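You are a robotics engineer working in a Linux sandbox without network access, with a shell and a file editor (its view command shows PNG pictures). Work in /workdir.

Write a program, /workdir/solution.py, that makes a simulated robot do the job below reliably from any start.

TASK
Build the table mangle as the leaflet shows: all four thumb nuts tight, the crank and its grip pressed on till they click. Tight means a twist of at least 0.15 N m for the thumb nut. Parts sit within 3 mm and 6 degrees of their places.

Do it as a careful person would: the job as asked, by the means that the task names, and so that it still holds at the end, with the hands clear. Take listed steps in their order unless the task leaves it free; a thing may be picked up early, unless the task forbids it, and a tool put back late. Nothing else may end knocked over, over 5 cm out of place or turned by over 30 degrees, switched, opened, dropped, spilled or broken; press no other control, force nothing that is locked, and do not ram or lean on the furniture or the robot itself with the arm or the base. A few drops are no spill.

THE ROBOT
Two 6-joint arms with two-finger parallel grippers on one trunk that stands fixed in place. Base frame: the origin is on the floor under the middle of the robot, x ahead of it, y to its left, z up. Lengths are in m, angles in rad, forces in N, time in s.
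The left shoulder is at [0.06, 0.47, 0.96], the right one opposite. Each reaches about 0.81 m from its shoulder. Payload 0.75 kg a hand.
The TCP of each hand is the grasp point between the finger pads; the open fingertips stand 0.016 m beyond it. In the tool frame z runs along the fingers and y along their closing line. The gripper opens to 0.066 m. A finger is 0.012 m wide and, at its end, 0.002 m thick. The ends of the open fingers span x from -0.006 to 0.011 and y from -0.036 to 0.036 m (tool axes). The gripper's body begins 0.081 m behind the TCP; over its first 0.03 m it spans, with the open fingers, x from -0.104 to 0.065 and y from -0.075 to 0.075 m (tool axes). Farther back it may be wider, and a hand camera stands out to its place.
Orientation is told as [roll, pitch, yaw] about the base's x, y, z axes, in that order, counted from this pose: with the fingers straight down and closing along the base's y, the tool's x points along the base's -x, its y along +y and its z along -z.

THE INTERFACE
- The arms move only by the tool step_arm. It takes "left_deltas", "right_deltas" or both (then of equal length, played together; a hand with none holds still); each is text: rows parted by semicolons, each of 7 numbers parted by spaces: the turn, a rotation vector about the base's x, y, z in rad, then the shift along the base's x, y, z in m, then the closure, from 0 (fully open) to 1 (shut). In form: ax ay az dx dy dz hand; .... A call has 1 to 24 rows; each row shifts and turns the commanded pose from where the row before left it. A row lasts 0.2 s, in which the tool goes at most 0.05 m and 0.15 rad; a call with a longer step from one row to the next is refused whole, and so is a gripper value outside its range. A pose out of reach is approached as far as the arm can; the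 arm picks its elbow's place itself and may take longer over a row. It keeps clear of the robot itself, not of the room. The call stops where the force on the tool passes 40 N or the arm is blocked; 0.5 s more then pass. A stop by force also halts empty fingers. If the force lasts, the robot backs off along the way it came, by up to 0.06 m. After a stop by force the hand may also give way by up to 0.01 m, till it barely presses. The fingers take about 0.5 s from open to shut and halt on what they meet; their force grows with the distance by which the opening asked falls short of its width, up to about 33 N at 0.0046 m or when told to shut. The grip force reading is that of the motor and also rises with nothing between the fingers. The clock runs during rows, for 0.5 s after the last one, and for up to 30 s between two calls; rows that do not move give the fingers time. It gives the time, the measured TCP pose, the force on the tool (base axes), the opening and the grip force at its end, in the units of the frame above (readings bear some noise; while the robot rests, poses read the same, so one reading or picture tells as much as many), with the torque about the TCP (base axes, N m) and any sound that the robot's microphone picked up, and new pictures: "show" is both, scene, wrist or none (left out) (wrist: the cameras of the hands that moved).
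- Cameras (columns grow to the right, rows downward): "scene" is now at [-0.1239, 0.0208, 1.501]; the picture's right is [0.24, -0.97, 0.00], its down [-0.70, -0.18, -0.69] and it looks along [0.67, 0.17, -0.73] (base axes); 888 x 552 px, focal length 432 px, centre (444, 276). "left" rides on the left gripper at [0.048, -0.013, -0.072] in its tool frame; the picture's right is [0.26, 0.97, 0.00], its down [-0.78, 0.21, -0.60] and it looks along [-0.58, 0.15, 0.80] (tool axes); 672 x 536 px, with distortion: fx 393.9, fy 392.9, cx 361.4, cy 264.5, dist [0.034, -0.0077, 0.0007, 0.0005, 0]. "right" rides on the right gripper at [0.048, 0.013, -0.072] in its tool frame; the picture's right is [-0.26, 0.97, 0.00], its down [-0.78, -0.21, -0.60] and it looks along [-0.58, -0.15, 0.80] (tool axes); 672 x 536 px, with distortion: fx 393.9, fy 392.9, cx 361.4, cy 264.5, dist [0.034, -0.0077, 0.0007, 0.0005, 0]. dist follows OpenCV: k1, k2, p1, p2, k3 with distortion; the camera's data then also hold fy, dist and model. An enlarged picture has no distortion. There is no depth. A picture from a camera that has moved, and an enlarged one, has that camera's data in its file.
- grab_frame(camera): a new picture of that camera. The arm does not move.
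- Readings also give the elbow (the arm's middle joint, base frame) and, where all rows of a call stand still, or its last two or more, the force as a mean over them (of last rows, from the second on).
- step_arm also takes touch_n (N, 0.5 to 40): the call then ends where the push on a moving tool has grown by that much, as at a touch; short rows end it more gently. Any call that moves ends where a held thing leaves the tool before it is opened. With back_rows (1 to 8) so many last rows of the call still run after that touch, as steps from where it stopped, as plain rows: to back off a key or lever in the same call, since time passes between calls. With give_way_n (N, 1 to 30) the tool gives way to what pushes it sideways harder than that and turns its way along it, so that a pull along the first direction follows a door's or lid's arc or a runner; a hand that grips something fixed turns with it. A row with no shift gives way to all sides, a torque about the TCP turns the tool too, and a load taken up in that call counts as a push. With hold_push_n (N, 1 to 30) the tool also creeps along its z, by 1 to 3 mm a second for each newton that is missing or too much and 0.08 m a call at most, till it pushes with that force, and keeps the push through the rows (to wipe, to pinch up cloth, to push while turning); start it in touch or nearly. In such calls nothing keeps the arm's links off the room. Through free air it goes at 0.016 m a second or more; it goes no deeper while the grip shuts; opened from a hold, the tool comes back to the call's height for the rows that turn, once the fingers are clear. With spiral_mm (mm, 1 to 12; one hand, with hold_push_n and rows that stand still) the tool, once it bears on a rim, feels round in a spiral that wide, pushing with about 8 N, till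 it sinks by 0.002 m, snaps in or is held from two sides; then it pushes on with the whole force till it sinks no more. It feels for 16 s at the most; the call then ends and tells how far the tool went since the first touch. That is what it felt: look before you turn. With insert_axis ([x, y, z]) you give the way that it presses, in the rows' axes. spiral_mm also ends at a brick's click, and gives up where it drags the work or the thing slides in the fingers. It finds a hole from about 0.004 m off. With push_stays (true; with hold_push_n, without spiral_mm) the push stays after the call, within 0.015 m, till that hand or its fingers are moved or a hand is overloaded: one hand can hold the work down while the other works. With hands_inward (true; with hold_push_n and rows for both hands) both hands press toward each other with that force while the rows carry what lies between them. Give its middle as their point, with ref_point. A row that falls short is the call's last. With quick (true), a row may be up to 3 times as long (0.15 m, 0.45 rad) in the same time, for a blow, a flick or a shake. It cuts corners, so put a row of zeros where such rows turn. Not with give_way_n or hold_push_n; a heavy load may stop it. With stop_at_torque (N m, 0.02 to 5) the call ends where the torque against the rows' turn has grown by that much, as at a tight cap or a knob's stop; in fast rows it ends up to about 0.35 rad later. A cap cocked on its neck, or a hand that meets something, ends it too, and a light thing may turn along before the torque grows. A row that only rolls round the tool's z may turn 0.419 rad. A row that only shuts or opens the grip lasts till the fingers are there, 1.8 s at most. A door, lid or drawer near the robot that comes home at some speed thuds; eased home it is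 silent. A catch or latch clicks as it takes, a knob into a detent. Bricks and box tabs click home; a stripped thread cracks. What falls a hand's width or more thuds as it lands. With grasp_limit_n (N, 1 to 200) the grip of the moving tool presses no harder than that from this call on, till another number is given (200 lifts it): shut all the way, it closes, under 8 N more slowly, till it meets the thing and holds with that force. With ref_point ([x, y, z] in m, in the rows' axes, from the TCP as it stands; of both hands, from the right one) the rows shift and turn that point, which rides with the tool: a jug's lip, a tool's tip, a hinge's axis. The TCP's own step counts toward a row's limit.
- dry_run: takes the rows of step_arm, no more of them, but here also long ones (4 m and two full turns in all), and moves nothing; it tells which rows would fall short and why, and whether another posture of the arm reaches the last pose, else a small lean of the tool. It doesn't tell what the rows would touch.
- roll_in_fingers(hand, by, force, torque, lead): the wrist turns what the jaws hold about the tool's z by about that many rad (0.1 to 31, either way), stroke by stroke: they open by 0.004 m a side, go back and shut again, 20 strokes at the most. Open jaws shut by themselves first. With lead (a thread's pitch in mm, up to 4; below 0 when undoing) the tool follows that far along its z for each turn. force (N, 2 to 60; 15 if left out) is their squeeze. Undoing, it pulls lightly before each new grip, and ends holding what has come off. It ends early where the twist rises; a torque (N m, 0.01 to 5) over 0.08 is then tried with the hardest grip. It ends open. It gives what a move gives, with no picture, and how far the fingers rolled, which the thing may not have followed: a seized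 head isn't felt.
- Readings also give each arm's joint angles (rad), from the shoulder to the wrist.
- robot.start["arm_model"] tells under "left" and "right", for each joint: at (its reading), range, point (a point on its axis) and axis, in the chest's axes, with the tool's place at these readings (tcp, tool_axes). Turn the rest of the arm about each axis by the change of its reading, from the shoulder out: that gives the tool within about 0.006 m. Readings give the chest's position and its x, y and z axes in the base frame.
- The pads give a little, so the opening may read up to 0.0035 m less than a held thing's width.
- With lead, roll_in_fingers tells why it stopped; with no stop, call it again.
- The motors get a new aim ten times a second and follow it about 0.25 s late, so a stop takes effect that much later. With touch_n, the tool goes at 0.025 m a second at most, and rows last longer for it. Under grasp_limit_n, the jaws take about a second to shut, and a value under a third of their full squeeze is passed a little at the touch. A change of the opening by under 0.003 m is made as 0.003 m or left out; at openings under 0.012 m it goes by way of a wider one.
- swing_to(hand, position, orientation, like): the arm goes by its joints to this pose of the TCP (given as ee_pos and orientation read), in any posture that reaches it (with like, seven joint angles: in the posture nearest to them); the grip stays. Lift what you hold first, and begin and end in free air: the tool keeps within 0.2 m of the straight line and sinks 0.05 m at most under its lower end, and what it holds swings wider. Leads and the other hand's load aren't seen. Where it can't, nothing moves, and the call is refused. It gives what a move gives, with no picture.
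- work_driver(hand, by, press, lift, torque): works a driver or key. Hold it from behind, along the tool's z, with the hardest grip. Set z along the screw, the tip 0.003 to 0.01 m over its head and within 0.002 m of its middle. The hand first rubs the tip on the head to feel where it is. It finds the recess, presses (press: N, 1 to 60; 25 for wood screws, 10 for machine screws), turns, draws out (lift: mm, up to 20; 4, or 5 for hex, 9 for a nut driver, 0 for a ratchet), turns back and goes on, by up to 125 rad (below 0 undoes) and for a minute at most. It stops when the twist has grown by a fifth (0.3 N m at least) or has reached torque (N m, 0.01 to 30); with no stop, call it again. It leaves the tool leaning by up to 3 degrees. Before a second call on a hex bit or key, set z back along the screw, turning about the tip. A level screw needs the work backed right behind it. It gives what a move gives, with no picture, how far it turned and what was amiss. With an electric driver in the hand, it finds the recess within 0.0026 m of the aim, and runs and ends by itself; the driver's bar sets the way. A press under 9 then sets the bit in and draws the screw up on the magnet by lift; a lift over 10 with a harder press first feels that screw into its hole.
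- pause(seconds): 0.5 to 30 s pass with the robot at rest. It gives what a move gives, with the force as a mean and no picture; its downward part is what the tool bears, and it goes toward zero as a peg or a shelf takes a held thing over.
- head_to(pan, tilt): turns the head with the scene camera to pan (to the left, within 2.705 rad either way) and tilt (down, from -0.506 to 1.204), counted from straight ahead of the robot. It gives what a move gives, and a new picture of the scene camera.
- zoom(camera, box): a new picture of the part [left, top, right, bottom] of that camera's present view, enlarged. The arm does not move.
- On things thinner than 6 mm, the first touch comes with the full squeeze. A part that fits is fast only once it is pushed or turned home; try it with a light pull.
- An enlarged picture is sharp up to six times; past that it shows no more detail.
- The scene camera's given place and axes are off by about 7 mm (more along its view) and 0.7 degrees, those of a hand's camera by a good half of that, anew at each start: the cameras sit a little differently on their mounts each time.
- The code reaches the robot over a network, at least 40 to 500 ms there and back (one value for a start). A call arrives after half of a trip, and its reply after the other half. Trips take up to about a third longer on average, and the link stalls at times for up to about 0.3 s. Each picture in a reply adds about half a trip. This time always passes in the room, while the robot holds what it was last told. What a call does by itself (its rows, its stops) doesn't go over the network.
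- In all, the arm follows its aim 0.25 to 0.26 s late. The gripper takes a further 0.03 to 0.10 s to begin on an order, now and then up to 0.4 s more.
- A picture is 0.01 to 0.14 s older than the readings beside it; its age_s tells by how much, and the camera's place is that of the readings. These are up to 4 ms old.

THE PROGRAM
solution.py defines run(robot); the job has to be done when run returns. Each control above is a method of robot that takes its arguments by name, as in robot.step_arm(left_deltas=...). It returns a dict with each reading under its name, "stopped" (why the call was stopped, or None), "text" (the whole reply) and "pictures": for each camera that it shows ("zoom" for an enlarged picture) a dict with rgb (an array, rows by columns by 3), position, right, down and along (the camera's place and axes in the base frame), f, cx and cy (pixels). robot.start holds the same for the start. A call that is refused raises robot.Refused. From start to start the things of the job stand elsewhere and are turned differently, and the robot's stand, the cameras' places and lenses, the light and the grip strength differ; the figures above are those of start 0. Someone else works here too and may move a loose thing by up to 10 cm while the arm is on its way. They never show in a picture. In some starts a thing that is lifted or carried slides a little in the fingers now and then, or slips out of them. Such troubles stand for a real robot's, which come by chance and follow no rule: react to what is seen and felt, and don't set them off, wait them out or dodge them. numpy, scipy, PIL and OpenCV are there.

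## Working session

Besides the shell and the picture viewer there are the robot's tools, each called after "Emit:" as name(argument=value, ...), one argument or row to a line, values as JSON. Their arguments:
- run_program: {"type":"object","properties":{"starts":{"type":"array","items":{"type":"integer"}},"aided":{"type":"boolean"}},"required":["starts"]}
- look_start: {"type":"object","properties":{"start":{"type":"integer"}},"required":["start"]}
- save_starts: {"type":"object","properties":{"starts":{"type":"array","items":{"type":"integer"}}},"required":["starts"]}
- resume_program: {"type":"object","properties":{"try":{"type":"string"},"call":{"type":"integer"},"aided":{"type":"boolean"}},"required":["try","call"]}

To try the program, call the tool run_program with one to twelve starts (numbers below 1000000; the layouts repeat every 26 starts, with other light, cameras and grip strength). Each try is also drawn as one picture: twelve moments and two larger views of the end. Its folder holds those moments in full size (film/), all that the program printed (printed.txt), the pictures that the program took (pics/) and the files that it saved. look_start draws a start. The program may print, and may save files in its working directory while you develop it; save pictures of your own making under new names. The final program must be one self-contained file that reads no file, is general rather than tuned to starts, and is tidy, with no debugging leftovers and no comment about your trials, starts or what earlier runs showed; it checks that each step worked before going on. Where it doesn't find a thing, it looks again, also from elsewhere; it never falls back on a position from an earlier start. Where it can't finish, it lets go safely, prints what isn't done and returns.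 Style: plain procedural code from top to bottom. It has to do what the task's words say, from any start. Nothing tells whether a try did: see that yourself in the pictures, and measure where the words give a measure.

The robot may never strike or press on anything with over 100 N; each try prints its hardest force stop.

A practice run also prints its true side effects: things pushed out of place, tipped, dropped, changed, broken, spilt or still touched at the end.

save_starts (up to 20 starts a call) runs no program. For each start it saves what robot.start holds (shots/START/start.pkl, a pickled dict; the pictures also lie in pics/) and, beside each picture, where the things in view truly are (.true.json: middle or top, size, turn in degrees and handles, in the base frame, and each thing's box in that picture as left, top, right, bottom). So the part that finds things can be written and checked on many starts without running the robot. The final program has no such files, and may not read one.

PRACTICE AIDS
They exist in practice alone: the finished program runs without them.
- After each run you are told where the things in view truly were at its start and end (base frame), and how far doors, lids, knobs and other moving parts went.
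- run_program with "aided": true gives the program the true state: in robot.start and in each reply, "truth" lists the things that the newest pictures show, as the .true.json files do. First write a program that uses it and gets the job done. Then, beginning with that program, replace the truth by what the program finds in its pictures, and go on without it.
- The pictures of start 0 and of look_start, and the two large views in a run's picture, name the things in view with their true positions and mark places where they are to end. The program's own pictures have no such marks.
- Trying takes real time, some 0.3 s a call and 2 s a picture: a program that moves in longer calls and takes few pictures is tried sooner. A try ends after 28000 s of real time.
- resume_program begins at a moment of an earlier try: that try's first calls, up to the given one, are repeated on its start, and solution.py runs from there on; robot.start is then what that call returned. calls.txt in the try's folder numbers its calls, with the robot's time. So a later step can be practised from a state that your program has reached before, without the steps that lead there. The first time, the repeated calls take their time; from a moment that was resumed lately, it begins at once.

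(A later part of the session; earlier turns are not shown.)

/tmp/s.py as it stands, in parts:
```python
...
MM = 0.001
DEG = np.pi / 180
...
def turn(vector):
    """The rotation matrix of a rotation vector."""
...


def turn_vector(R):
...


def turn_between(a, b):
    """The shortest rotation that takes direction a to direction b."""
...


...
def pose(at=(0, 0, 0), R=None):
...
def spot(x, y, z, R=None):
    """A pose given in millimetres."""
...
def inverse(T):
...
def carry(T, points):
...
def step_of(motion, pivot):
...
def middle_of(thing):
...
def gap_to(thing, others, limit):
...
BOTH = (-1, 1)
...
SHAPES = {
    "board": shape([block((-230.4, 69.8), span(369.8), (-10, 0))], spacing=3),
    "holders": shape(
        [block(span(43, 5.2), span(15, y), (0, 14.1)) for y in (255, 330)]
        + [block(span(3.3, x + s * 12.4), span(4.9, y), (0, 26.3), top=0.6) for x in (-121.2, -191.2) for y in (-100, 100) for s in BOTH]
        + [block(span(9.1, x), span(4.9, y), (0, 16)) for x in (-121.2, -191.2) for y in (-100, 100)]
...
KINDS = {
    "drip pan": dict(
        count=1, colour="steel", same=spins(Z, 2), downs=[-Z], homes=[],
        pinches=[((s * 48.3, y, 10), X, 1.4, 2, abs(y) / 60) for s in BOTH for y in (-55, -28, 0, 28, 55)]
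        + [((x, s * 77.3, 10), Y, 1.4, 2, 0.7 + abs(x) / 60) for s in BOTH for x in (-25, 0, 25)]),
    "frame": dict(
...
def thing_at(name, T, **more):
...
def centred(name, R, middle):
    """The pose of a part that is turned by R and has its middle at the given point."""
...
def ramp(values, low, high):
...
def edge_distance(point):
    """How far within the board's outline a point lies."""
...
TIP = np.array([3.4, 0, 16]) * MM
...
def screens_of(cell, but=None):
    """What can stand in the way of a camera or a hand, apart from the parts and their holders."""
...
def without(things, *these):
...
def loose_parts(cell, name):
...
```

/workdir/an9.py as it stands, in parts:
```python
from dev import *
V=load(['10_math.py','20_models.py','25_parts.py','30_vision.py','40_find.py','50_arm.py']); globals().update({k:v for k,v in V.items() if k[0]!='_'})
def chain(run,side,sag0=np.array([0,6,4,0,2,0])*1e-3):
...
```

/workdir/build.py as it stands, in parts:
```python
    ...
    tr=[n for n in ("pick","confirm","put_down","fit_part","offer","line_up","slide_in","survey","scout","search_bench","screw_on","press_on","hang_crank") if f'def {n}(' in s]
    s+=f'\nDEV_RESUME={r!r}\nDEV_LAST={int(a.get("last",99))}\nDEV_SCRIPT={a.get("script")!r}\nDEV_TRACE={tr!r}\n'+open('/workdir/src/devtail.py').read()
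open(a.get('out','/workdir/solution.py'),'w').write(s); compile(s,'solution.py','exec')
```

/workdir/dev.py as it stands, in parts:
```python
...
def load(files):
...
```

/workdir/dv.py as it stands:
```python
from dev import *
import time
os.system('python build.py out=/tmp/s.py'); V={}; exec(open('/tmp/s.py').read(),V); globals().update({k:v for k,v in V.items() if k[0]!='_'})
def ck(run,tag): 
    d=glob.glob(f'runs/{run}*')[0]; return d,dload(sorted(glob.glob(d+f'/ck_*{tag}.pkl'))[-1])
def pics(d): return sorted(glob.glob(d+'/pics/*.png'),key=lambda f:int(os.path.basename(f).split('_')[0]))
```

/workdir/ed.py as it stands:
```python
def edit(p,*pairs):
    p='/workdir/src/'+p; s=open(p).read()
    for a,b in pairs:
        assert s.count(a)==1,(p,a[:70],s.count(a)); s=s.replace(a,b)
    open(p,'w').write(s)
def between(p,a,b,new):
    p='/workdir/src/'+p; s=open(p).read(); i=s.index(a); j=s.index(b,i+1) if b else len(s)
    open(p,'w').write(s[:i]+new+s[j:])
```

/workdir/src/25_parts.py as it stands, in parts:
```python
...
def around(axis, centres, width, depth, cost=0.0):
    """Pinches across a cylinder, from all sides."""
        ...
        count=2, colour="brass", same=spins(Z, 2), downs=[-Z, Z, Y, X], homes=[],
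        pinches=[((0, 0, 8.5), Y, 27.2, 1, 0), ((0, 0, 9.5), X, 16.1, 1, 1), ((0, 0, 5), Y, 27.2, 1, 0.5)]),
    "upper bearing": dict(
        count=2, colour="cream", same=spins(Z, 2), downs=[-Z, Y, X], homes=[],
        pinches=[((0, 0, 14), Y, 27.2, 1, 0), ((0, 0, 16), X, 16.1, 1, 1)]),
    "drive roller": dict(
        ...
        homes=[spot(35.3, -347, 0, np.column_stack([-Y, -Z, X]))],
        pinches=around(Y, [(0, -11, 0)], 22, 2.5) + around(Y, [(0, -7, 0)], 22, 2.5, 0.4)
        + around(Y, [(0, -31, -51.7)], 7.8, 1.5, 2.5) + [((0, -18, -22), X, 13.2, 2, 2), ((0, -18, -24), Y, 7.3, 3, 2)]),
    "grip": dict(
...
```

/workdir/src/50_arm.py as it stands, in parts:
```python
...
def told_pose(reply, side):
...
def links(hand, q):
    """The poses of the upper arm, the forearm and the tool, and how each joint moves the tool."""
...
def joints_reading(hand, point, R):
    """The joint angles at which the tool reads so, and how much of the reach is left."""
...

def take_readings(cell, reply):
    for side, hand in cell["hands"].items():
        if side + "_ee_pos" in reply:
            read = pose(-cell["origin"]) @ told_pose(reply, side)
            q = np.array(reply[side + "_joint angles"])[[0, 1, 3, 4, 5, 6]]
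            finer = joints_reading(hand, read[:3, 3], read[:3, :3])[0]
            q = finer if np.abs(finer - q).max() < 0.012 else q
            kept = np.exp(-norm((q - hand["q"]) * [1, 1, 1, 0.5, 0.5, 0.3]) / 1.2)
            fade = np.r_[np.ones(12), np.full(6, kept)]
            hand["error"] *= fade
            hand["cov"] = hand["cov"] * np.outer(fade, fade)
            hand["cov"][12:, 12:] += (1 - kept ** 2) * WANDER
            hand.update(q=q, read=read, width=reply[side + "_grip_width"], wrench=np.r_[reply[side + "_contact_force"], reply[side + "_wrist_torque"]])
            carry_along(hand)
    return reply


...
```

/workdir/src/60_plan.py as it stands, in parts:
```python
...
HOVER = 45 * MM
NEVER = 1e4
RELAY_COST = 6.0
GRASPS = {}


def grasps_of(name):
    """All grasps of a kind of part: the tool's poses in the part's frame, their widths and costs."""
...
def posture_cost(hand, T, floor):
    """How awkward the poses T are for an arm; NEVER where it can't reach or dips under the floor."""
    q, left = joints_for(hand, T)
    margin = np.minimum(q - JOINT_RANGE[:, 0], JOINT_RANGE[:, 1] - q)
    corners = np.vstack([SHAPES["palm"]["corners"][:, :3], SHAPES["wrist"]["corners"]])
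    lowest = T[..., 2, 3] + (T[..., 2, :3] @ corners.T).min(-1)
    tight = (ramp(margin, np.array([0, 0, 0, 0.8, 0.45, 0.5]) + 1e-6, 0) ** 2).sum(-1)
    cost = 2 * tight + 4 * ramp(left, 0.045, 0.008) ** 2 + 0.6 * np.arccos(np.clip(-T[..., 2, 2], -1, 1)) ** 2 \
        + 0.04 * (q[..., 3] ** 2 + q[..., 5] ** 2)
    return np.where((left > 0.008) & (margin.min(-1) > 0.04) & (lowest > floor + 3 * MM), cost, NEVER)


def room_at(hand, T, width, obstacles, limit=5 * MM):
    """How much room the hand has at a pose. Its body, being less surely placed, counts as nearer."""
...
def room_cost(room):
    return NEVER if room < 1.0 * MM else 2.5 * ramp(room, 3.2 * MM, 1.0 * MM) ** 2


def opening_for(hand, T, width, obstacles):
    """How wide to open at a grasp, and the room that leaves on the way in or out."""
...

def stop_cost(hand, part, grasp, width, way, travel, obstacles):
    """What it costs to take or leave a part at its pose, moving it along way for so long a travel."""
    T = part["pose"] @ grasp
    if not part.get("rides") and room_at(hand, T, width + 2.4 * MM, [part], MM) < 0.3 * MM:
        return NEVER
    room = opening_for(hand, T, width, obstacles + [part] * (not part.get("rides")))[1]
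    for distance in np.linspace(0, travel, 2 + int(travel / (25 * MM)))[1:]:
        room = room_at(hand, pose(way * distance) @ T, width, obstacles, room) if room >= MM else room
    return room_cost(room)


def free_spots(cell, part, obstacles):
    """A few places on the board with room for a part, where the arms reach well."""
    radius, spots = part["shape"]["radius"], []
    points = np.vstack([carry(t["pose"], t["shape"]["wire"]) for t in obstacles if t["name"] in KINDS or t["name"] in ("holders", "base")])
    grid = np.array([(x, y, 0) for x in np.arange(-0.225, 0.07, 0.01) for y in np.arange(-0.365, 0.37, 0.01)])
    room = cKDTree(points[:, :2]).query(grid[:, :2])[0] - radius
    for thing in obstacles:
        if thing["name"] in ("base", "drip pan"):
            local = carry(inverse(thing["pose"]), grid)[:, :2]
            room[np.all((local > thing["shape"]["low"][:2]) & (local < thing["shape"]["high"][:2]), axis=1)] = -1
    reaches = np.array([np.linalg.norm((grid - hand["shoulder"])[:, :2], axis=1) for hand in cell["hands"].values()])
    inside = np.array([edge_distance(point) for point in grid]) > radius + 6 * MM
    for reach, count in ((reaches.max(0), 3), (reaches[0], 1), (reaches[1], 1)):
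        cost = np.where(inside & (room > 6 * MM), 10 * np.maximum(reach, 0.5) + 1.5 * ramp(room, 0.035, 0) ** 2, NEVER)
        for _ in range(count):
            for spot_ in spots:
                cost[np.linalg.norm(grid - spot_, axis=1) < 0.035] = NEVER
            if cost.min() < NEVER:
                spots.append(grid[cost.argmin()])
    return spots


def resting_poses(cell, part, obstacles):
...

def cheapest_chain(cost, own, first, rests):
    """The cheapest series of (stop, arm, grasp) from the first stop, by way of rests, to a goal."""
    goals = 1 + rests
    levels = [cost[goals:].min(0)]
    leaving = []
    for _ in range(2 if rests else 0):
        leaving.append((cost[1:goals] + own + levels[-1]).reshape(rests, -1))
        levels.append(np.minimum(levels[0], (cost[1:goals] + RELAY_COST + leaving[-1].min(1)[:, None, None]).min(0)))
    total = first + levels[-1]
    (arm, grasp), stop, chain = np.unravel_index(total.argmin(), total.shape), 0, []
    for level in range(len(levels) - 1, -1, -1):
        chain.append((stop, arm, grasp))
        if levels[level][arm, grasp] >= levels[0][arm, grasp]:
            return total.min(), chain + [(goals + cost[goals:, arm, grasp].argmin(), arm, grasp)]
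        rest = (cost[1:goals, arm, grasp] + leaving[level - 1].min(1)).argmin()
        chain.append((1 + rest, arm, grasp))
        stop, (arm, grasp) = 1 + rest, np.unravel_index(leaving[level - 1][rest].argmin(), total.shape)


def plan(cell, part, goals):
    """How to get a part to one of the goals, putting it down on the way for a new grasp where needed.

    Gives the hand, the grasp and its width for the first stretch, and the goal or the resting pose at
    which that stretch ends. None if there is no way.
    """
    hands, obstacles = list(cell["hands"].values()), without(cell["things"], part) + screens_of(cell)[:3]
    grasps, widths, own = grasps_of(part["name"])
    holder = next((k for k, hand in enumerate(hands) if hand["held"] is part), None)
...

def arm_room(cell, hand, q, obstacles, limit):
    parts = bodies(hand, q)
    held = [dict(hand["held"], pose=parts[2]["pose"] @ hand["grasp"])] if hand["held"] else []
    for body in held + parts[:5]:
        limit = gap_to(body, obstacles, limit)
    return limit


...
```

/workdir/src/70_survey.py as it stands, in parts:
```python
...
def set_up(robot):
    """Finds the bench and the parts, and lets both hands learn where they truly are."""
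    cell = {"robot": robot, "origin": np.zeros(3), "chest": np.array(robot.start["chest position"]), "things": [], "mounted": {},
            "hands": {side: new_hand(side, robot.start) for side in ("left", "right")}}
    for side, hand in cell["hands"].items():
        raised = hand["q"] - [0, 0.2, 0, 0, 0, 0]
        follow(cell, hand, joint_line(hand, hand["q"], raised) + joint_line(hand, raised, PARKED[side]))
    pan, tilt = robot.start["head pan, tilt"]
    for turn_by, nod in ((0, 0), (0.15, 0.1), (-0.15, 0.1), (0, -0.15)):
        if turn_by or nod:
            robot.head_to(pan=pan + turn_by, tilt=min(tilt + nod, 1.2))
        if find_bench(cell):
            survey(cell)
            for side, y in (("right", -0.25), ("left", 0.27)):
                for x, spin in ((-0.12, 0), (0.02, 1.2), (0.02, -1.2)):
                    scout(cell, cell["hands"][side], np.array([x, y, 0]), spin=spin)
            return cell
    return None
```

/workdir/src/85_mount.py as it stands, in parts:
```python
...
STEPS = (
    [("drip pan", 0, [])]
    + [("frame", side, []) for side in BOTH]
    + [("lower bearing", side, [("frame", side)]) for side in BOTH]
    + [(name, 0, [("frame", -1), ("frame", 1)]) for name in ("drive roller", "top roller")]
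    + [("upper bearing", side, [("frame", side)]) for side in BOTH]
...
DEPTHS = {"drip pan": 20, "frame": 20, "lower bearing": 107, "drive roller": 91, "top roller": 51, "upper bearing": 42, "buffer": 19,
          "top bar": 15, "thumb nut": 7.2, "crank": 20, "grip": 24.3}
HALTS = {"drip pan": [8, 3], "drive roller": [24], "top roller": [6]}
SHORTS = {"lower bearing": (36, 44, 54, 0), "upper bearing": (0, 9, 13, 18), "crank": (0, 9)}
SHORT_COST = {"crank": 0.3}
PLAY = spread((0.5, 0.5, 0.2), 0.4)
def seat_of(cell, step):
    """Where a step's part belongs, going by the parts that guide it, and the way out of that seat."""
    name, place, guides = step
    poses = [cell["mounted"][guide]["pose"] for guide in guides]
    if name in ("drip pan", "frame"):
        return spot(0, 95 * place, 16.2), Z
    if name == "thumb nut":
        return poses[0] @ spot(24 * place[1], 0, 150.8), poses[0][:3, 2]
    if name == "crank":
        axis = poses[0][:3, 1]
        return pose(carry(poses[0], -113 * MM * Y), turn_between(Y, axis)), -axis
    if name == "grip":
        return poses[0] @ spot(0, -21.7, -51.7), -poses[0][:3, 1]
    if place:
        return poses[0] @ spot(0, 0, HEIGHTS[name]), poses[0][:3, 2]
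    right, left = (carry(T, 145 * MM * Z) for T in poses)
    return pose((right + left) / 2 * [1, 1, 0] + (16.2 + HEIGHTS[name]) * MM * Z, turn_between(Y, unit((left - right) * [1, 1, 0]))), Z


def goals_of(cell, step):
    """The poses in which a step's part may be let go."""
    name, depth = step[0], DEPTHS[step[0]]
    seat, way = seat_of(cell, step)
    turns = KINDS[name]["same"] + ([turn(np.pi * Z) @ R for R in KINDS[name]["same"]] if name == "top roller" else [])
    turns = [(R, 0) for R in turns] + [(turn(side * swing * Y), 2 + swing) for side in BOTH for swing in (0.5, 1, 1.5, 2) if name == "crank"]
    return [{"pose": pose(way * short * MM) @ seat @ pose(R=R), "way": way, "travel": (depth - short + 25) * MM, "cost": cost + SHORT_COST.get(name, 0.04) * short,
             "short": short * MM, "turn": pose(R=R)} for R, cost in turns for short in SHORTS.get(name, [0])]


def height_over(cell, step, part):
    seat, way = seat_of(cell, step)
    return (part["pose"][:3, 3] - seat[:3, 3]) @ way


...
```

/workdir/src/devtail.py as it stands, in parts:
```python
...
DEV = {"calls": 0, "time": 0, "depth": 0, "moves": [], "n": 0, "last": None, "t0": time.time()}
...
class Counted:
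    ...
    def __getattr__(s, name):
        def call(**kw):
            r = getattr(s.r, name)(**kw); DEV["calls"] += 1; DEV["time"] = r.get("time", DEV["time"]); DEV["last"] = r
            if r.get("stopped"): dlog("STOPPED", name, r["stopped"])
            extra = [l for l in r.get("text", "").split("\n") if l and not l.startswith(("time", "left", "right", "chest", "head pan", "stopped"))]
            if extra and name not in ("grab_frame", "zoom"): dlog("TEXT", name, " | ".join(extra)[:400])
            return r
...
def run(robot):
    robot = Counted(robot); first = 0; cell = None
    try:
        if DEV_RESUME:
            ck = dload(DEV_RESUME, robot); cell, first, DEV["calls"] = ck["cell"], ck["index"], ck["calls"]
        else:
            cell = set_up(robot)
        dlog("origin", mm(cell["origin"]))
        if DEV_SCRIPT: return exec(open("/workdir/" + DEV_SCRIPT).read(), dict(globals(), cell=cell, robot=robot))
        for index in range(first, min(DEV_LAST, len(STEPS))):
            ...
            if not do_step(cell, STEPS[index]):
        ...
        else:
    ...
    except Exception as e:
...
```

```bash
cd /workdir && cat w9.py w10.py; cat w6.py | head -40; cat dev.py | head -40
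```

```text
from dv import *
d,c=ck('016_start4','s11'); cell=c['cell']
LAY=[(.15,0),(0,0),(0,.05),(0,.1),(.05,0),(.05,.05),(.05,.15),(.05,.1),(0,-.05),(.1,0),(0,.15),(.1,.1),(.05,-.05),(.15,-.05)]
bar=[t for t in cell['things'] if t['name']=='top bar'][0]; bar['pose']=spot(0,0,159.2)
for t,(a,b) in zip(loose_parts(cell,'thumb nut'),[(1,1),(1,-1),(-1,1),(-1,-1)]): t['pose']=spot(24*a,95*b,167)
crank=loose_parts(cell,'crank')[0]
name=sys.argv[1]; step=STEPS[16 if name=='crank' else 17]
if name=='grip':
    crank['pose']=spot(0,-113,76); cell['mounted'][('crank',0)]=crank; part=loose_parts(cell,'grip')[0]
else: part=crank
seat,way=seat_of(cell,step); seat=pose(way*float(sys.argv[2])*MM)@seat
grasps,widths,own=grasps_of(name)
if len(sys.argv)>3: own=np.where(eval(sys.argv[3]),own,NEVER)
for dx,dy in LAY:
    O=np.array([0.4576+dx,0.15+dy,0.75]); cell['origin']=O
    out=''
    for side,hand in cell['hands'].items():
        hand['shoulder']=np.array([0.06,0.47*-hand['sign'],0.96])-O; hand['error'][:]=0
        obst=[t for t in without(cell['things'],part) if t['name']!='grip']+screens_of(cell)[:3]
        cost=np.maximum(posture_cost(hand,seat@grasps,0),posture_cost(hand,pose(way*0.03)@seat@grasps,0))+own
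        ok=[]
        for g in np.argsort(cost):
            if cost[g]>100 or len(ok)>=2: break
            k=stop_cost(hand,dict(part,pose=seat),grasps[g],widths[g],way,0.03,obst)
            if k<100 and all(widths[g]!=widths[o] or abs(grasps[g][1,1]-grasps[o][1,1])>.5 and abs(abs(grasps[g][1,1])-abs(grasps[o][1,1]))>.5 for o,_ in ok): ok.append((g,cost[g]+k))
        out+=' | '+side[0]+' '+'; '.join('%.1f w%.0f y%s z%s'%(k,widths[g]*1000,np.round(grasps[g][:3,1]*10).astype(int),np.round(grasps[g][:3,2]*10).astype(int)) for g,k in ok)
    print((dx,dy),out.replace('  ',' '))
from dv import *
d,c=ck('016_start4','s11'); cell=c['cell']
part=loose_parts(cell,'crank')[0]; step=STEPS[16]
print(mm(carry(part['pose'],np.array([[0,-31,-51.7],[0,-11,0],[0,-18,-58]])*MM)))
grasps,widths,own=grasps_of('crank')
obst=without(cell['things'],part)+screens_of(cell)[:3]
hand=cell['hands']['right']
for g in range(len(grasps)):
    G=grasps[g]; T=part['pose']@G
    if abs(widths[g]-.0078)<1e-4 and T[2,2]<-.55 and abs(T[2,1])<.3:
        pc=float(posture_cost(hand,T,-.01)); q=reachable(hand,T); s=''
        if q is not None and pc<100:
            for b in bodies(hand,q,widths[g]+6.5*MM,T)[:5]:
                gs=[(gap_between(b,o,5*MM),o['name']) for o in obst+[part]]; m=min(gs)
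                if m[0]<3*MM: s+=' %s-%s %.1f'%(b['name'][:6],m[1][:7],m[0]*1000)
            print('z',np.round(G[:3,2]*10),'y',np.round(G[:3,1]*10),np.round(pc,1),s)
from dev import *
import time
from w4 import survey
V=load(['10_math.py','20_models.py','25_parts.py','30_vision.py','40_find.py']); globals().update({k:v for k,v in V.items() if k[0]!='_'})
REG=pickle.load(open('reg.pkl','rb')); ims=[]; lab=[]
for s in [int(a) for a in sys.argv[1:]] or REG:
    B,T,vs=survey(s)
    for v,P in zip(vs,REG[s]): v['pose']=P
    th=[thing_at(n,np.eye(4)) for n in('board','holders','base')]; sc=[thing_at(n,np.eye(4)) for n in('table','leaflet')]; t=time.time()
    find_parts(vs[:3],th,sc); bad=[]
    for x in T:
        c=[y for y in th if y['name']==x['name']]
        y=min(c,key=lambda y:norm(middle_of(y)-middle_of(x)),default=None)
        if y is None or norm(middle_of(y)-middle_of(x))>.015: bad.append('MISS '+x['name']+str((middle_of(x)*1000).round())); continue
        tl=angle_between(y['pose'][:3,2],Z)/DEG; 
        if x['name']=='buffer': tl=min(tl,180-tl)
        d=norm(middle_of(y)-middle_of(x))/MM; a=turn_apart(x['name'],x['pose'][:3,:3],y['pose'][:3,:3])/DEG
        if x['name'] in('drive roller','top roller'): a=min(a,180-a)
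        if d>(2.5 if x['name']!='drive roller' else 4) or (a>6 if x['tilt']==0 else abs(tl-x['tilt'])>8): bad.append('%s d%.1f a%.0f tilt %.0f/%d r%.2f'%(x['name'],d,a,tl,x['tilt'],y['rating']))
    low=min(th[3:],key=lambda y:y['rating'])
    print(s,'%.0fs'%(time.time()-t),missing(th),bad,'low',low['name'],'%.2f'%low['rating'],[(y['name'],round(y['rating'],2),y['leaning']) for y in th if y['name'] in('crank','grip')],flush=True)
    for y in th:
        if y['name'] in('crank','grip'): ims.append(overlay(V,vs[2],[y],s=200,crop='auto',gap=2.5)); lab.append(s)
sheet(ims,cols=8,labels=lab)
import json,glob,pickle,sys,os
import numpy as np
from PIL import Image,ImageDraw
np.set_printoptions(precision=2,suppress=True,linewidth=200)
def load(files):
    V={'PIXEL_ORIGIN':0.5}
    exec(compile(''.join(open('src/'+f).read() for f in files),'lib','exec'),V); return V
def picture(f):
    p=json.load(open(f[:-4]+'.json')); p['rgb']=np.asarray(Image.open(f).convert('RGB')); return p
def overlay(V,view,group,others=(),s=1,crop=None,gap=3,col=(0,255,255)):
    im=Image.fromarray(view['rgb']); 
    pts=V['visible_edges'](view,group,others,gap)[0]; uv=V['project'](view,pts)[0]
    if crop=='auto' and len(uv): crop=(*(uv.min(0)-20).astype(int),*(uv.max(0)+20).astype(int))
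    if crop is not None and crop!='auto': im=im.crop(crop); uv=uv-crop[:2]
    if s>20: s=s/max(im.size)
    im=im.resize((int(im.width*s),int(im.height*s)),Image.BICUBIC); d=ImageDraw.Draw(im)
    for u,v in (uv+.5)*s-.5: d.rectangle((u,v,u+0.9,v+0.9),fill=col)
    return im
def sheet(ims,out='pics/m.png',cols=3,labels=None):
    w=max(i.width for i in ims); h=max(i.height for i in ims)
    W=Image.new('RGB',(cols*w,h*((len(ims)+cols-1)//cols)))
    for k,i in enumerate(ims):
        i=i.copy()
        if labels: ImageDraw.Draw(i).text((3,3),str(labels[k]),fill=(255,255,0),font_size=14,stroke_width=1,stroke_fill=(0,0,0))
        W.paste(i,(k%cols*w,k//cols*h))
    W.save(out)
```

```bash
cd /workdir && python - <<'E'
from ed import *
edit('25_parts.py',('''        pinches=around(Y, [(0, -11, 0)], 22, 2.5) + around(Y, [(0, -7, 0)], 22, 2.5, 0.4)
''','''        pinches=around(Y, [(0, -11, 0)], 22, 2.5) + around(Y, [(0, -7, 0)], 22, 2.5, 0.4) + around(Y, [(0, -4.5, 0)], 22, 2.5, 1)
'''),
('''((0, 0, 9.5), X, 16.1, 1, 1), ((0, 0, 5), Y, 27.2, 1, 0.5)]),''','''((0, 0, 9.5), X, 16.1, 1, 1), ((0, 0, 5), Y, 27.2, 1, 0.5)]
        + [((s * 10, 0, 13), Y, 27.2, 1, 2) for s in BOTH] + [((0, s * 11, 12), X, 32, 1, 2.5) for s in BOTH]),'''),
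('''((0, 0, 16), X, 16.1, 1, 1)]),''','''((0, 0, 16), X, 16.1, 1, 1), ((0, 0, 18), Y, 27.2, 1, 0.7)]
        + [((s * 10, 0, 14), Y, 27.2, 1, 2) for s in BOTH] + [((0, s * 11, 14), X, 32, 1, 2.5) for s in BOTH]),'''))
edit('50_arm.py',('''            read = pose(-cell["origin"]) @ told_pose(reply, side)
            q = np.array(reply[side + "_joint angles"])[[0, 1, 3, 4, 5, 6]]
            finer = joints_reading(hand, read[:3, 3], read[:3, :3])[0]
            q = finer if np.abs(finer - q).max() < 0.012 else q
''','''            q = np.array(reply[side + "_joint angles"])[[0, 1, 3, 4, 5, 6]]
            _, _, read, J = links(hand, q)
            finer = np.array(reply[side + "_ee_pos"]) - cell["origin"] - read[:3, 3]
            q = q + J[:3].T @ np.linalg.solve(J[:3] @ J[:3].T + 0.12 * np.eye(3), finer)
            read = links(hand, q)[2]
'''),
('''def take_readings(cell, reply):
''','''def take_readings(cell, reply):
    """Notes the sounds and the arms' readings. The joint angles are rounded; the tool's position refines them."""
    cell["sounds"] += str(reply.get("heard", ""))
'''))
edit('70_survey.py',('"things": [], "mounted": {},','"things": [], "mounted": {}, "sounds": "",'))
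edit('devtail.py',('cell, first, DEV["calls"] = ck["cell"], ck["index"], ck["calls"]','cell, first, DEV["calls"] = ck["cell"], ck["index"], ck["calls"]; cell.setdefault("sounds", "")'),
('"chest", "head pan", "stopped"))]','"chest", "head pan", "stopped", "stops so far"))]'))
E
cat > w13.py <<'E'
from dv import *
np.set_printoptions(precision=2,suppress=True,linewidth=200)
L=pickle.load(open('runs/010_start1/log.pkl','rb'))
for side in ('left','right'):
  h=dict(sign=-1 if side=='left' else 1,shoulder=np.array([.06,.47 if side=='left' else -.47,.96])); E=[]
  for r in L:
    if side+'_ee_pos' not in r: continue
    h['shoulder']=np.array(r['chest position'])+[.06,.47 if side=='left' else -.47,0]
    q=np.array(r[side+'_joint angles'])[[0,1,3,4,5,6]]; T=told_pose(r,side); A=links(h,q)[2]; E.append(step_of(T@inverse(A),A[:3,3])*1000)
  E=np.array(E); print(E.mean(0),E.std(0),np.abs(E).max(0))
print(np.std([r['chest position'] for r in L if 'chest position' in r],0)*1000)
E
python w13.py
```

```text
[ 0.21 -0.02 -0.2   0.14 -0.47  0.52] [0.23 0.27 0.32 1.1  0.94 1.01] [0.82 0.71 0.95 3.02 3.03 3.15]
[ 0.19 -0.03 -0.19  0.36 -0.37 -0.57] [0.24 0.26 0.33 1.05 1.19 0.95] [0.75 0.65 0.93 2.75 3.62 2.86]
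[0. 0. 0.]
```

```bash
cd /workdir && python - <<'E'
from ed import *
between('60_plan.py','def plan(cell, part, goals):','def arm_room(','''def rough_costs(hands, stop, grasps, widths):
    """What each grasp costs each arm at a stop, going only by its reach and by the board under the fingers."""
    T, floor = stop["pose"] @ grasps, stop.get("floor", 0.0)
    tips = T[:, 2, 3] + T[:, 2, :3] @ TIP - np.abs(T[:, 2, 1]) * (widths / 2 + 4 * MM) - np.abs(T[:, 2, 0]) * 4.5 * MM
    possible = (T[:, 2, 2] < 0.15) & (tips > floor) & (widths > stop.get("width", 0))
    cost = np.full((len(hands), len(grasps)), NEVER, np.float32)
    for arm, hand in enumerate(hands):
        cost[arm, possible] = stop["cost"] + np.maximum(*(posture_cost(hand, pose(stop["way"] * distance) @ T[possible], floor)
                                                          for distance in (0, stop["travel"])))
    return cost


def fits_round(name, g):
    """Whether the hand, in the part's grasp number g, stays clear of the part itself."""
    if (name, g) not in CLEAR:
        T, width = grasps_of(name)[0][g], grasps_of(name)[1][g] + 2.4 * MM
        hand = [thing_at("left finger", T @ pose(Y * width / 2)), thing_at("right finger", T @ pose(-Y * width / 2)), thing_at("palm", T)]
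        CLEAR[name, g] = gap_to(thing_at(name, np.eye(4)), hand, MM) > 0.3 * MM
    return CLEAR[name, g]


def plan(cell, part, goals):
    """How to get a part to one of the goals, putting it down on the way for a new grasp where needed.

    Gives the hand, the grasp and its width for the first stretch, and the goal or the resting pose at
    which that stretch ends. None if there is no way.
    """
    hands, obstacles = list(cell["hands"].values()), without(cell["things"], part) + screens_of(cell)[:3]
    grasps, widths, own = (column.copy() for column in grasps_of(part["name"]))
    holder = next((k for k, hand in enumerate(hands) if hand["held"] is part), None)
    if holder is not None:
        grasps, widths, own = np.r_[grasps, [inverse(hands[holder]["grasp"])]], np.r_[widths, hands[holder]["pinch"]], np.r_[own, NEVER]
    known, best = {}, (NEVER, None)
    for with_rests in (False,) if part.get("mounted") else (False, True):
        rests = resting_poses(cell, part, obstacles) if with_rests else []
        stops = [{"pose": T, "way": Z, "travel": HOVER * (not part.get("mounted")), "cost": 0.0} for T in [part["pose"]] + rests] + goals
        stops[0]["floor"] = -10 * MM if edge_distance(middle_of(part)) < part["shape"]["radius"] + 15 * MM else 0.0
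        cost = np.array([rough_costs(hands, stop, grasps, widths) for stop in stops])
        if holder is not None:
            cost[0] = NEVER
            cost[0, holder, -1] = -NEVER
        for grasp, arm in part.get("failed", []):
            cost[0, arm] += 2 * (np.abs(grasps - grasp).max((1, 2)) < 0.3) * (holder is None)
        usable = np.nonzero((cost.min(1) < NEVER).sum(0) > 1)[0]
        cost = cost[:, :, usable]
        checked = np.zeros(cost.shape, bool)
        checked[0] = holder is not None
        cost += np.float32(0.15) * ~checked
        total, unchecked = NEVER, []
        for _ in range(4000 if len(usable) else 0):
            total, chain = cheapest_chain(cost, own[usable], cost[0] + own[usable], len(rests))
            unchecked = [entry for entry in chain if not checked[entry]]
            if total > min(NEVER / 2, best[0]) or not unchecked:
                break
            for k, arm, column in unchecked:
                g = usable[column]
                if own[g] < NEVER and not fits_round(part["name"], g):
                    cost[:, :, column] = NEVER
                    break
                key = (k == 0, arm, round(widths[g], 4), np.round(stops[k]["pose"] @ grasps[g], 4).tobytes())
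                if key not in known:
                    there = [dict(part, pose=stops[k]["pose"])] * int(own[g] < NEVER)
                    known[key] = stop_cost(hands[arm], stops[k], grasps[g], widths[g], obstacles, there)
                cost[k, arm, column] += known[key] - 0.15
                checked[k, arm, column] = True
        if total < min(NEVER / 2, best[0]) and not unchecked:
            k, arm, g = chain[1][0], chain[1][1], usable[chain[1][2]]
            best = (total, {"hand": hands[arm], "grasp": grasps[g], "width": widths[g], "stop": stops[k], "cost": total, "stretches": len(chain) // 2})
        if best[0] < RELAY_COST + 2:
            break
    return best[1]


''')
between('60_plan.py','def stop_cost(','def free_spots(','''def stop_cost(hand, stop, grasp, width, obstacles, part):
    """What it costs to take or leave a part at a stop, and to move it along the stop's way."""
    T = stop["pose"] @ grasp
    room = opening_for(hand, T, width, obstacles + part)[1]
    for distance in np.linspace(0, stop["travel"], 2 + int(stop["travel"] / (25 * MM)))[1:]:
        room = room_at(hand, pose(stop["way"] * distance) @ T, width, obstacles, room) if room >= LEAST_ROOM else room
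    return room_cost(room)


''')
edit('60_plan.py',('GRASPS = {}\n','LEAST_ROOM = 0.6 * MM\nGRASPS, CLEAR = {}, {}\n'),
('return NEVER if room < 1.0 * MM else 2.5 * ramp(room, 3.2 * MM, 1.0 * MM) ** 2','return NEVER if room < LEAST_ROOM else 2.5 * ramp(room, 3.2 * MM, 1.0 * MM) ** 2 + 8 * (room < MM)'),
('''    corners = np.vstack([SHAPES["palm"]["corners"][:, :3], SHAPES["wrist"]["corners"]])
''','''    corners = np.vstack([SHAPES["palm"]["corners"], SHAPES["wrist"]["corners"]])
'''))
between('85_mount.py','def goals_of(','def height_over(','''def goals_of(cell, step):
    """The poses in which a step's part may be let go. The crank may go on at a swing, but only held by its hub."""
    name, depth = step[0], DEPTHS[step[0]]
    seat, way = seat_of(cell, step)
    turns = KINDS[name]["same"] + ([turn(np.pi * Z) @ R for R in KINDS[name]["same"]] if name == "top roller" else [])
    turns = [(R, 0) for R in turns] + [(turn(side * swing * DEG * Y), 1 + swing / 120) for side in BOTH for swing in range(15, 140, 15) if name == "crank"]
    return [{"pose": pose(way * short * MM) @ seat @ pose(R=R), "way": way, "travel": (depth - short + 25) * MM, "cost": cost + 0.04 * short,
             "short": short * MM, "turn": pose(R=R), "width": 20 * MM * (name == "crank")} for R, cost in turns for short in SHORTS.get(name, [0])]


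''')
edit('85_mount.py',(', "crank": (0, 9)}\nSHORT_COST = {"crank": 0.3}',', "thumb nut": (5.5,)}'),('-113 * MM * Y','-115.7 * MM * Y'),('"crank": 20,','"crank": 17.5,'))
E
cat > w9.py <<'E'
from dv import *
d,c=ck('016_start4','s11'); cell=c['cell']
LAY=[(.15,0),(0,0),(0,.1),(.05,0),(.05,.15),(.05,.1),(0,-.05),(0,.15),(.1,.1),(.15,-.05)]
bar=[t for t in cell['things'] if t['name']=='top bar'][0]; bar['pose']=spot(0,0,159.2)
for t,(a,b) in zip(loose_parts(cell,'thumb nut'),[(1,1),(1,-1),(-1,1),(-1,-1)]): t['pose']=spot(24*a,95*b,167)
crank=loose_parts(cell,'crank')[0]; rng=np.random.default_rng(0)
for dx,dy in LAY:
    O=np.array([0.4576+dx,0.15+dy,0.75]); cell['origin']=O
    for side,hand in cell['hands'].items():
        hand['shoulder']=np.array([0.06,0.47*-hand['sign'],0.96])-O; hand['error'][:]=0
    out=''
    for kind in (0,1,2):
        if kind<2:
            T=centred('crank',turn(rng.uniform(0,6.3)*Z)@turn_between(KINDS['crank']['downs'][kind],-Z),np.array([0,-.32,0])); crank['pose']=pose(-Z*carry(T,crank['shape']['corners'])[:,2].min())@T
        else: crank['pose']=KINDS['crank']['homes'][0]
        t=time.time(); r=plan(cell,crank,goals_of(cell,STEPS[16]))
        out+=' | %.0fs '%(time.time()-t)+('%s c%.1f n%d w%.0f %s'%(r['hand']['side'][0],r['cost'],r['stretches'],r['width']*1000, 'sw%.0f z%s'%(turn_vector(r['stop']['turn'][:3,:3])[1]/DEG,np.round((r['stop']['pose']@r['grasp'])[:3,2]*10).astype(int)) if 'turn' in r['stop'] else '') if r else 'NONE')
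    print((dx,dy),out,flush=True)
E
timeout 570 python w9.py
```

```text
(0.15, 0)  | 0s r c4.2 n1 w22 sw0 z[ 9  3 -2] | 14s r c14.6 n2 w22  | 0s r c3.4 n1 w22 sw120 z[ 4  9 -2]
(0, 0)  | 1s r c4.2 n1 w22 sw0 z[ 9  3 -2] | 1s r c7.0 n1 w22 sw-135 z[ 8  3 -5] | 0s r c1.3 n1 w22 sw0 z[-2  9 -3]
(0, 0.1)  | 29s r c11.0 n2 w8  | 2s r c7.4 n1 w22 sw-135 z[ 8  5 -4] | 0s r c3.4 n1 w22 sw135 z[ 2  9 -3]
(0.05, 0)  | 1s r c4.3 n1 w22 sw0 z[ 9  3 -2] | 1s r c5.6 n1 w22 sw-90 z[ 2  5 -8] | 0s r c2.5 n1 w22 sw0 z[-1 10 -1]
(0.05, 0.15)  | 0s l c7.5 n1 w22 sw0 z[ 8  5 -2] | 56s l c15.4 n2 w22  | 5s r c9.8 n2 w22 
(0.05, 0.1)  | 16s r c11.6 n2 w8  | 10s r c9.7 n1 w22 sw-135 z[ 8  5 -4] | 0s r c3.7 n1 w22 sw135 z[ 3  9 -4]
(0, -0.05)  | 49s r c12.5 n2 w7  | 2s r c7.0 n1 w22 sw-135 z[ 8  3 -5] | 0s r c1.4 n1 w22 sw0 z[-2  9 -4]
(0, 0.15)  | 46s r c11.4 n2 w22  | 58s r c13.4 n2 w22  | 0s r c4.4 n1 w22 sw120 z[ 4  9 -4]
(0.1, 0.1)  | 29s r c14.5 n2 w8  | 26s r c14.7 n2 w22  | 28s r c16.0 n2 w8 
(0.15, -0.05)  | 9s r c11.9 n2 w22  | 11s r c14.6 n2 w7  | 0s r c3.2 n1 w22 sw135 z[ 3  9 -4]
```

```bash
cd /workdir && sed -e 's/^LAY=.*/LAY=[(0,.15)]/' -e 's/for kind in (0,1,2)/for kind in (1,)/' w9.py > /tmp/w9p.py && cp /tmp/w9p.py w9p.py && python -m cProfile -s cumtime w9p.py | head -32 | cut -c1-150
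```

```text
(0, 0.15)  | 1s l c6.2 n1 w22 sw-90 z[ 2  5 -8]
         1587307 function calls (1572224 primitive calls) in 1.476 seconds

   Ordered by: cumulative time

   ncalls  tottime  percall  cumtime  percall filename:lineno(function)
    394/1    0.035    0.000    1.477    1.477 {built-in method builtins.exec}
        1    0.000    0.000    1.477    1.477 w9p.py:1(<module>)
        1    0.000    0.000    0.768    0.768 <string>:2031(outer)
        1    0.003    0.003    0.767    0.767 <string>:1372(plan)
    488/1    0.002    0.000    0.707    0.707 <frozen importlib._bootstrap>:1349(_find_and_load)
    487/1    0.001    0.000    0.707    0.707 <frozen importlib._bootstrap>:1304(_find_and_load_unlocked)
    467/1    0.001    0.000    0.707    0.707 <frozen importlib._bootstrap>:911(_load_unlocked)
    379/1    0.001    0.000    0.707    0.707 <frozen importlib._bootstrap_external>:1017(exec_module)
   1156/3    0.001    0.000    0.707    0.236 <frozen importlib._bootstrap>:480(_call_with_frames_removed)
        1    0.000    0.000    0.707    0.707 dv.py:1(<module>)
       57    0.002    0.000    0.684    0.012 __init__.py:1(<module>)
       25    0.000    0.000    0.407    0.016 <string>:1290(stop_cost)
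      251    0.001    0.000    0.405    0.002 <string>:1256(room_at)
      657    0.004    0.000    0.366    0.001 <string>:202(gap_to)
    10251    0.070    0.000    0.361    0.000 <string>:188(gap_between)
       25    0.000    0.000    0.353    0.014 <string>:1277(opening_for)
   463/64    0.000    0.000    0.226    0.004 {built-in method builtins.__import__}
   351/93    0.001    0.000    0.218    0.002 <frozen importlib._bootstrap>:1398(_handle_fromlist)
      127    0.023    0.000    0.205    0.002 <string>:1229(grasps_of)
       24    0.031    0.001    0.176    0.007 <string>:162(shape)
    17362    0.150    0.000    0.150    0.000 {method 'reduce' of 'numpy.ufunc' objects}
     4127    0.041    0.000    0.137    0.000 numeric.py:1556(cross)
    67/44    0.000    0.000    0.117    0.003 <frozen importlib._bootstrap_external>:1323(exec_module)
    67/44    0.008    0.000    0.117    0.003 {built-in method _imp.exec_dynamic}
        1    0.000    0.000    0.105    0.105 dev.py:1(<module>)
        2    0.000    0.000    0.093    0.047 _util.py:1(<module>)
```

```bash
cd /workdir && sed -i -e 's/for kind in (1,)/for kind in (1,1,0,0)/' w9p.py && python -m cProfile -s cumtime w9p.py | grep -v "importlib\|__init__" | head -24 | cut -c1-250
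```

```text
(0, 0.15)  | 1s l c6.2 n1 w22 sw-90 z[ 2  5 -8] | 68s r c13.3 n2 w22  | 62s l c11.6 n2 w22  | 60s l c11.6 n2 w22 
         56222678 function calls (56207550 primitive calls) in 192.677 seconds

   Ordered by: cumulative time

   ncalls  tottime  percall  cumtime  percall filename:lineno(function)
    394/1    0.035    0.000  192.678  192.678 {built-in method builtins.exec}
        1    0.001    0.001  192.678  192.678 w9p.py:1(<module>)
        4    0.001    0.000  192.004   48.001 <string>:2031(outer)
        4    1.148    0.287  191.998   48.000 <string>:1372(plan)
     3709   39.051    0.011  134.366    0.036 <string>:1332(cheapest_chain)
  1036144   93.966    0.000   93.966    0.000 {method 'reduce' of 'numpy.ufunc' objects}
    26903    0.098    0.000   89.728    0.003 {method 'min' of 'numpy.ndarray' objects}
    26991    0.042    0.000   89.630    0.003 _methods.py:45(_amin)
     2809    0.067    0.000   53.762    0.019 <string>:1290(stop_cost)
    26591    0.153    0.000   53.279    0.002 <string>:1256(room_at)
     2809    0.077    0.000   47.549    0.017 <string>:1277(opening_for)
    72109    0.619    0.000   45.204    0.001 <string>:202(gap_to)
  1357053    7.843    0.000   44.383    0.000 <string>:188(gap_between)
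  1738843    5.357    0.000   10.415    0.000 <string>:72(inverse)
  3211068    8.339    0.000    8.663    0.000 <string>:76(carry)
  1502378    1.086    0.000    6.097    0.000 <string>:30(norm)
    42113    5.813    0.000    5.813    0.000 {method 'reshape' of 'numpy.ndarray' objects}
  1907009    2.028    0.000    5.627    0.000 <string>:59(pose)
```

```bash
cd /workdir && python - <<'E'
from ed import *
edit('60_plan.py',('''    T = stop["pose"] @ grasp
    room = opening_for(hand, T, width, obstacles + part)[1]
''','''    T = stop["pose"] @ grasp
    if room_at(hand, T, width + 6.5 * MM, obstacles, MM) < LEAST_ROOM:
        return NEVER
    room = opening_for(hand, T, width, obstacles + part)[1]
'''))
between('60_plan.py','def plan(cell, part, goals):','def arm_room(','''def best_chain(cost, own, rests, extra_cost, limit):
    """The cheapest chain and its cost. Only entries that matter get their extra cost, which is slow to find."""
    checked = np.zeros(cost.shape, bool)

    def check(entry):
        if not checked[entry]:
            cost[entry] += extra_cost(*entry) - 0.15
            checked[entry] = True
        return cost[entry] < NEVER / 2

    cost += np.float32(0.15)
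    for low, high in ((0, 1), (1 + rests, len(cost))) if rests else ():
        ranked, good = (cost[low:high] + own).ravel(), 0
        for flat in np.argsort(ranked)[:np.count_nonzero(ranked < NEVER / 2)]:
            k, arm, column = np.unravel_index(flat, cost[low:high].shape)
            good += check((low + k, arm, column))
            if good >= 60:
                break
        cost[low:high][~checked[low:high]] = NEVER
    columns = np.nonzero((cost.min(1) < NEVER / 2).sum(0) > 1)[0]
    part = np.ascontiguousarray(cost[:, :, columns])
    for _ in range(3000 if len(columns) else 0):
        total, chain = cheapest_chain(part, own[columns], part[0] + own[columns], rests)
        if total > limit:
            break
        if all(checked[k, arm, columns[column]] for k, arm, column in chain):
            return total, [(k, arm, columns[column]) for k, arm, column in chain]
        for k, arm, column in chain:
            good = check((k, arm, columns[column]))
            part[:, :, column] = cost[:, :, columns[column]]
            if not good:
                break
    return NEVER, None


def plan(cell, part, goals):
    """How to get a part to one of the goals, putting it down on the way for a new grasp where needed.

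    Gives the hand, the grasp and its width for the first stretch, and the goal or the resting pose at
    which that stretch ends. None if there is no way.
    """
    hands, obstacles = list(cell["hands"].values()), without(cell["things"], part) + screens_of(cell)[:3]
    grasps, widths, own = grasps_of(part["name"])
    holder = next((k for k, hand in enumerate(hands) if hand["held"] is part), None)
    if holder is not None:
        grasps, widths, own = np.r_[grasps, [inverse(hands[holder]["grasp"])]], np.r_[widths, hands[holder]["pinch"]], np.r_[own, NEVER]
    known, route = {}, None

    def extra_cost(k, arm, g):
        if k == 0 and holder is not None:
            return 0.0
        if own[g] < NEVER and not fits_round(part["name"], g):
            cost[:, :, g] = NEVER
            return 0.0
        key = (k == 0, arm, round(widths[g], 4), np.round(stops[k]["pose"] @ grasps[g], 4).tobytes())
        if key not in known:
            known[key] = stop_cost(hands[arm], stops[k], grasps[g], widths[g], obstacles, [dict(part, pose=stops[k]["pose"])] * int(own[g] < NEVER))
        return known[key]

    for with_rests in (False,) if part.get("mounted") else (False, True):
        rests = resting_poses(cell, part, obstacles) if with_rests else []
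        stops = [{"pose": T, "way": Z, "travel": HOVER * (not part.get("mounted")), "cost": 0.0} for T in [part["pose"]] + rests] + goals
        stops[0]["floor"] = -10 * MM if edge_distance(middle_of(part)) < part["shape"]["radius"] + 15 * MM else 0.0
        cost = np.array([rough_costs(hands, stop, grasps, widths) for stop in stops])
        if holder is not None:
            cost[0] = NEVER
            cost[0, holder, -1] = -NEVER
        for grasp, arm in part.get("failed", []):
            cost[0, arm] += 2 * (np.abs(grasps - grasp).max((1, 2)) < 0.3) * (holder is None)
        total, chain = best_chain(cost, own, len(rests), extra_cost, route["cost"] if route else NEVER / 2)
        if chain:
            k, arm, g = chain[1]
            route = {"hand": hands[arm], "grasp": grasps[g], "width": widths[g], "stop": stops[k], "cost": total, "stretches": len(chain) // 2}
        if total < RELAY_COST + 2:
            break
    return route


''')
E
timeout 570 python w9.py
```

```text
(0.15, 0)  | 0s r c4.2 n1 w22 sw0 z[ 9  3 -2] | 3s r c19.4 n3 w22  | 0s r c3.4 n1 w22 sw120 z[ 4  9 -2]
(0, 0)  | 1s r c4.2 n1 w22 sw0 z[ 9  3 -2] | 1s r c7.0 n1 w22 sw-135 z[ 8  3 -5] | 0s r c1.3 n1 w22 sw0 z[-2  9 -3]
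(0, 0.1)  | 1s NONE | 1s r c7.4 n1 w22 sw-135 z[ 8  3 -5] | 0s r c3.4 n1 w22 sw135 z[ 2  9 -3]
(0.05, 0)  | 0s r c4.3 n1 w22 sw0 z[ 9  3 -2] | 0s r c6.9 n1 w22 sw-135 z[ 8  3 -5] | 0s r c2.5 n1 w22 sw0 z[-1 10 -1]
(0.05, 0.15)  | 0s l c7.5 n1 w22 sw0 z[ 8  5 -2] | 2s l c16.5 n1 w22 sw-120 z[ 9  2 -5] | 10s r c30.5 n3 w22 
(0.05, 0.1)  | 1s NONE | 2s r c9.7 n1 w22 sw-135 z[ 8  5 -4] | 0s r c3.7 n1 w22 sw135 z[ 3  9 -4]
(0, -0.05)  | 6s r c20.1 n3 w22  | 1s r c7.0 n1 w22 sw-135 z[ 8  3 -5] | 0s r c1.4 n1 w22 sw0 z[-2  9 -4]
(0, 0.15)  | 10s r c23.2 n2 w22  | 15s l c20.3 n3 w22  | 0s r c4.4 n1 w22 sw120 z[ 4  9 -4]
(0.1, 0.1)  | 1s NONE | 2s NONE | 7s r c30.4 n3 w22 
(0.15, -0.05)  | 2s r c17.9 n3 w22  | 2s r c19.6 n3 w22  | 0s r c3.2 n1 w22 sw135 z[ 3  9 -4]
```

```bash
cd /workdir && python - <<'E'
from ed import *
between('60_plan.py','def best_chain(','def plan(cell','''def best_chain(cost, own, rests, extra_cost, limit):
    """The cheapest chain and its cost. Only entries that matter get their extra cost, which is slow to find."""
    checked = np.zeros(cost.shape, bool)
    cost += np.float32(0.15)
    for count in range(3000):
        if count % 50 == 0:
            possible = cost.min(1) < NEVER / 2
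            columns = np.nonzero(possible.sum(0) > 1)[0]
            table = np.ascontiguousarray(cost[:, :, columns])
        total, chain = cheapest_chain(table, own[columns].astype(np.float32), rests) if len(columns) else (NEVER, [])
        if total > limit:
            break
        unchecked = [(k, arm, column) for k, arm, column in chain if not checked[k, arm, columns[column]]]
        if not unchecked:
            return total, [(k, arm, columns[column]) for k, arm, column in chain]
        for k, arm, column in sorted(unchecked, key=lambda entry: 0 < entry[0] <= rests):
            entry = (k, arm, columns[column])
            extra = extra_cost(*entry)
            cost[entry] += extra - 0.15
            checked[entry], table[:, :, column] = True, cost[:, :, columns[column]]
            if cost[entry] > NEVER / 2:
                break
    return NEVER, None


''')
edit('60_plan.py',('def cheapest_chain(cost, own, first, rests):','def cheapest_chain(cost, own, rests):'),('    total = first + levels[-1]\n','    total = cost[0] + own + levels[-1]\n'),
('''            possible = cost.min(1) < NEVER / 2
            columns = np.nonzero(possible.sum(0) > 1)[0]
''','''            columns = np.nonzero((cost.min(1) < NEVER / 2).sum(0) > 1)[0]
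'''))
E
timeout 570 python w9.py
```

```text
(0.15, 0)  | 0s r c4.2 n1 w22 sw0 z[ 9  3 -2] | 4s r c14.6 n2 w22  | 0s r c3.4 n1 w22 sw120 z[ 4  9 -2]
(0, 0)  | 1s r c4.2 n1 w22 sw0 z[ 9  3 -2] | 1s r c7.0 n1 w22 sw-135 z[ 8  3 -5] | 0s r c1.3 n1 w22 sw0 z[-2  9 -3]
(0, 0.1)  | 4s r c11.0 n2 w8  | 1s r c7.4 n1 w22 sw-135 z[ 8  3 -5] | 0s r c3.4 n1 w22 sw135 z[ 2  9 -3]
(0.05, 0)  | 0s r c4.3 n1 w22 sw0 z[ 9  3 -2] | 0s r c6.9 n1 w22 sw-135 z[ 8  3 -5] | 0s r c2.5 n1 w22 sw0 z[-1 10 -1]
(0.05, 0.15)  | 0s l c7.5 n1 w22 sw0 z[ 8  5 -2] | 10s l c14.1 n2 w22  | 1s r c9.8 n2 w22 
(0.05, 0.1)  | 3s r c11.6 n2 w8  | 2s r c9.7 n1 w22 sw-135 z[ 8  5 -4] | 0s r c3.7 n1 w22 sw135 z[ 3  9 -4]
(0, -0.05)  | 8s r c12.5 n2 w7  | 1s r c7.0 n1 w22 sw-135 z[ 8  3 -5] | 0s r c1.4 n1 w22 sw0 z[-2  9 -4]
(0, 0.15)  | 6s r c11.4 n2 w22  | 11s r c13.4 n2 w22  | 0s r c4.4 n1 w22 sw120 z[ 4  9 -4]
(0.1, 0.1)  | 2s r c14.5 n2 w8  | 4s r c14.7 n2 w22  | 4s r c16.0 n2 w8 
(0.15, -0.05)  | 2s r c11.9 n2 w22  | 3s r c14.6 n2 w7  | 0s r c3.2 n1 w22 sw135 z[ 3  9 -4]
```

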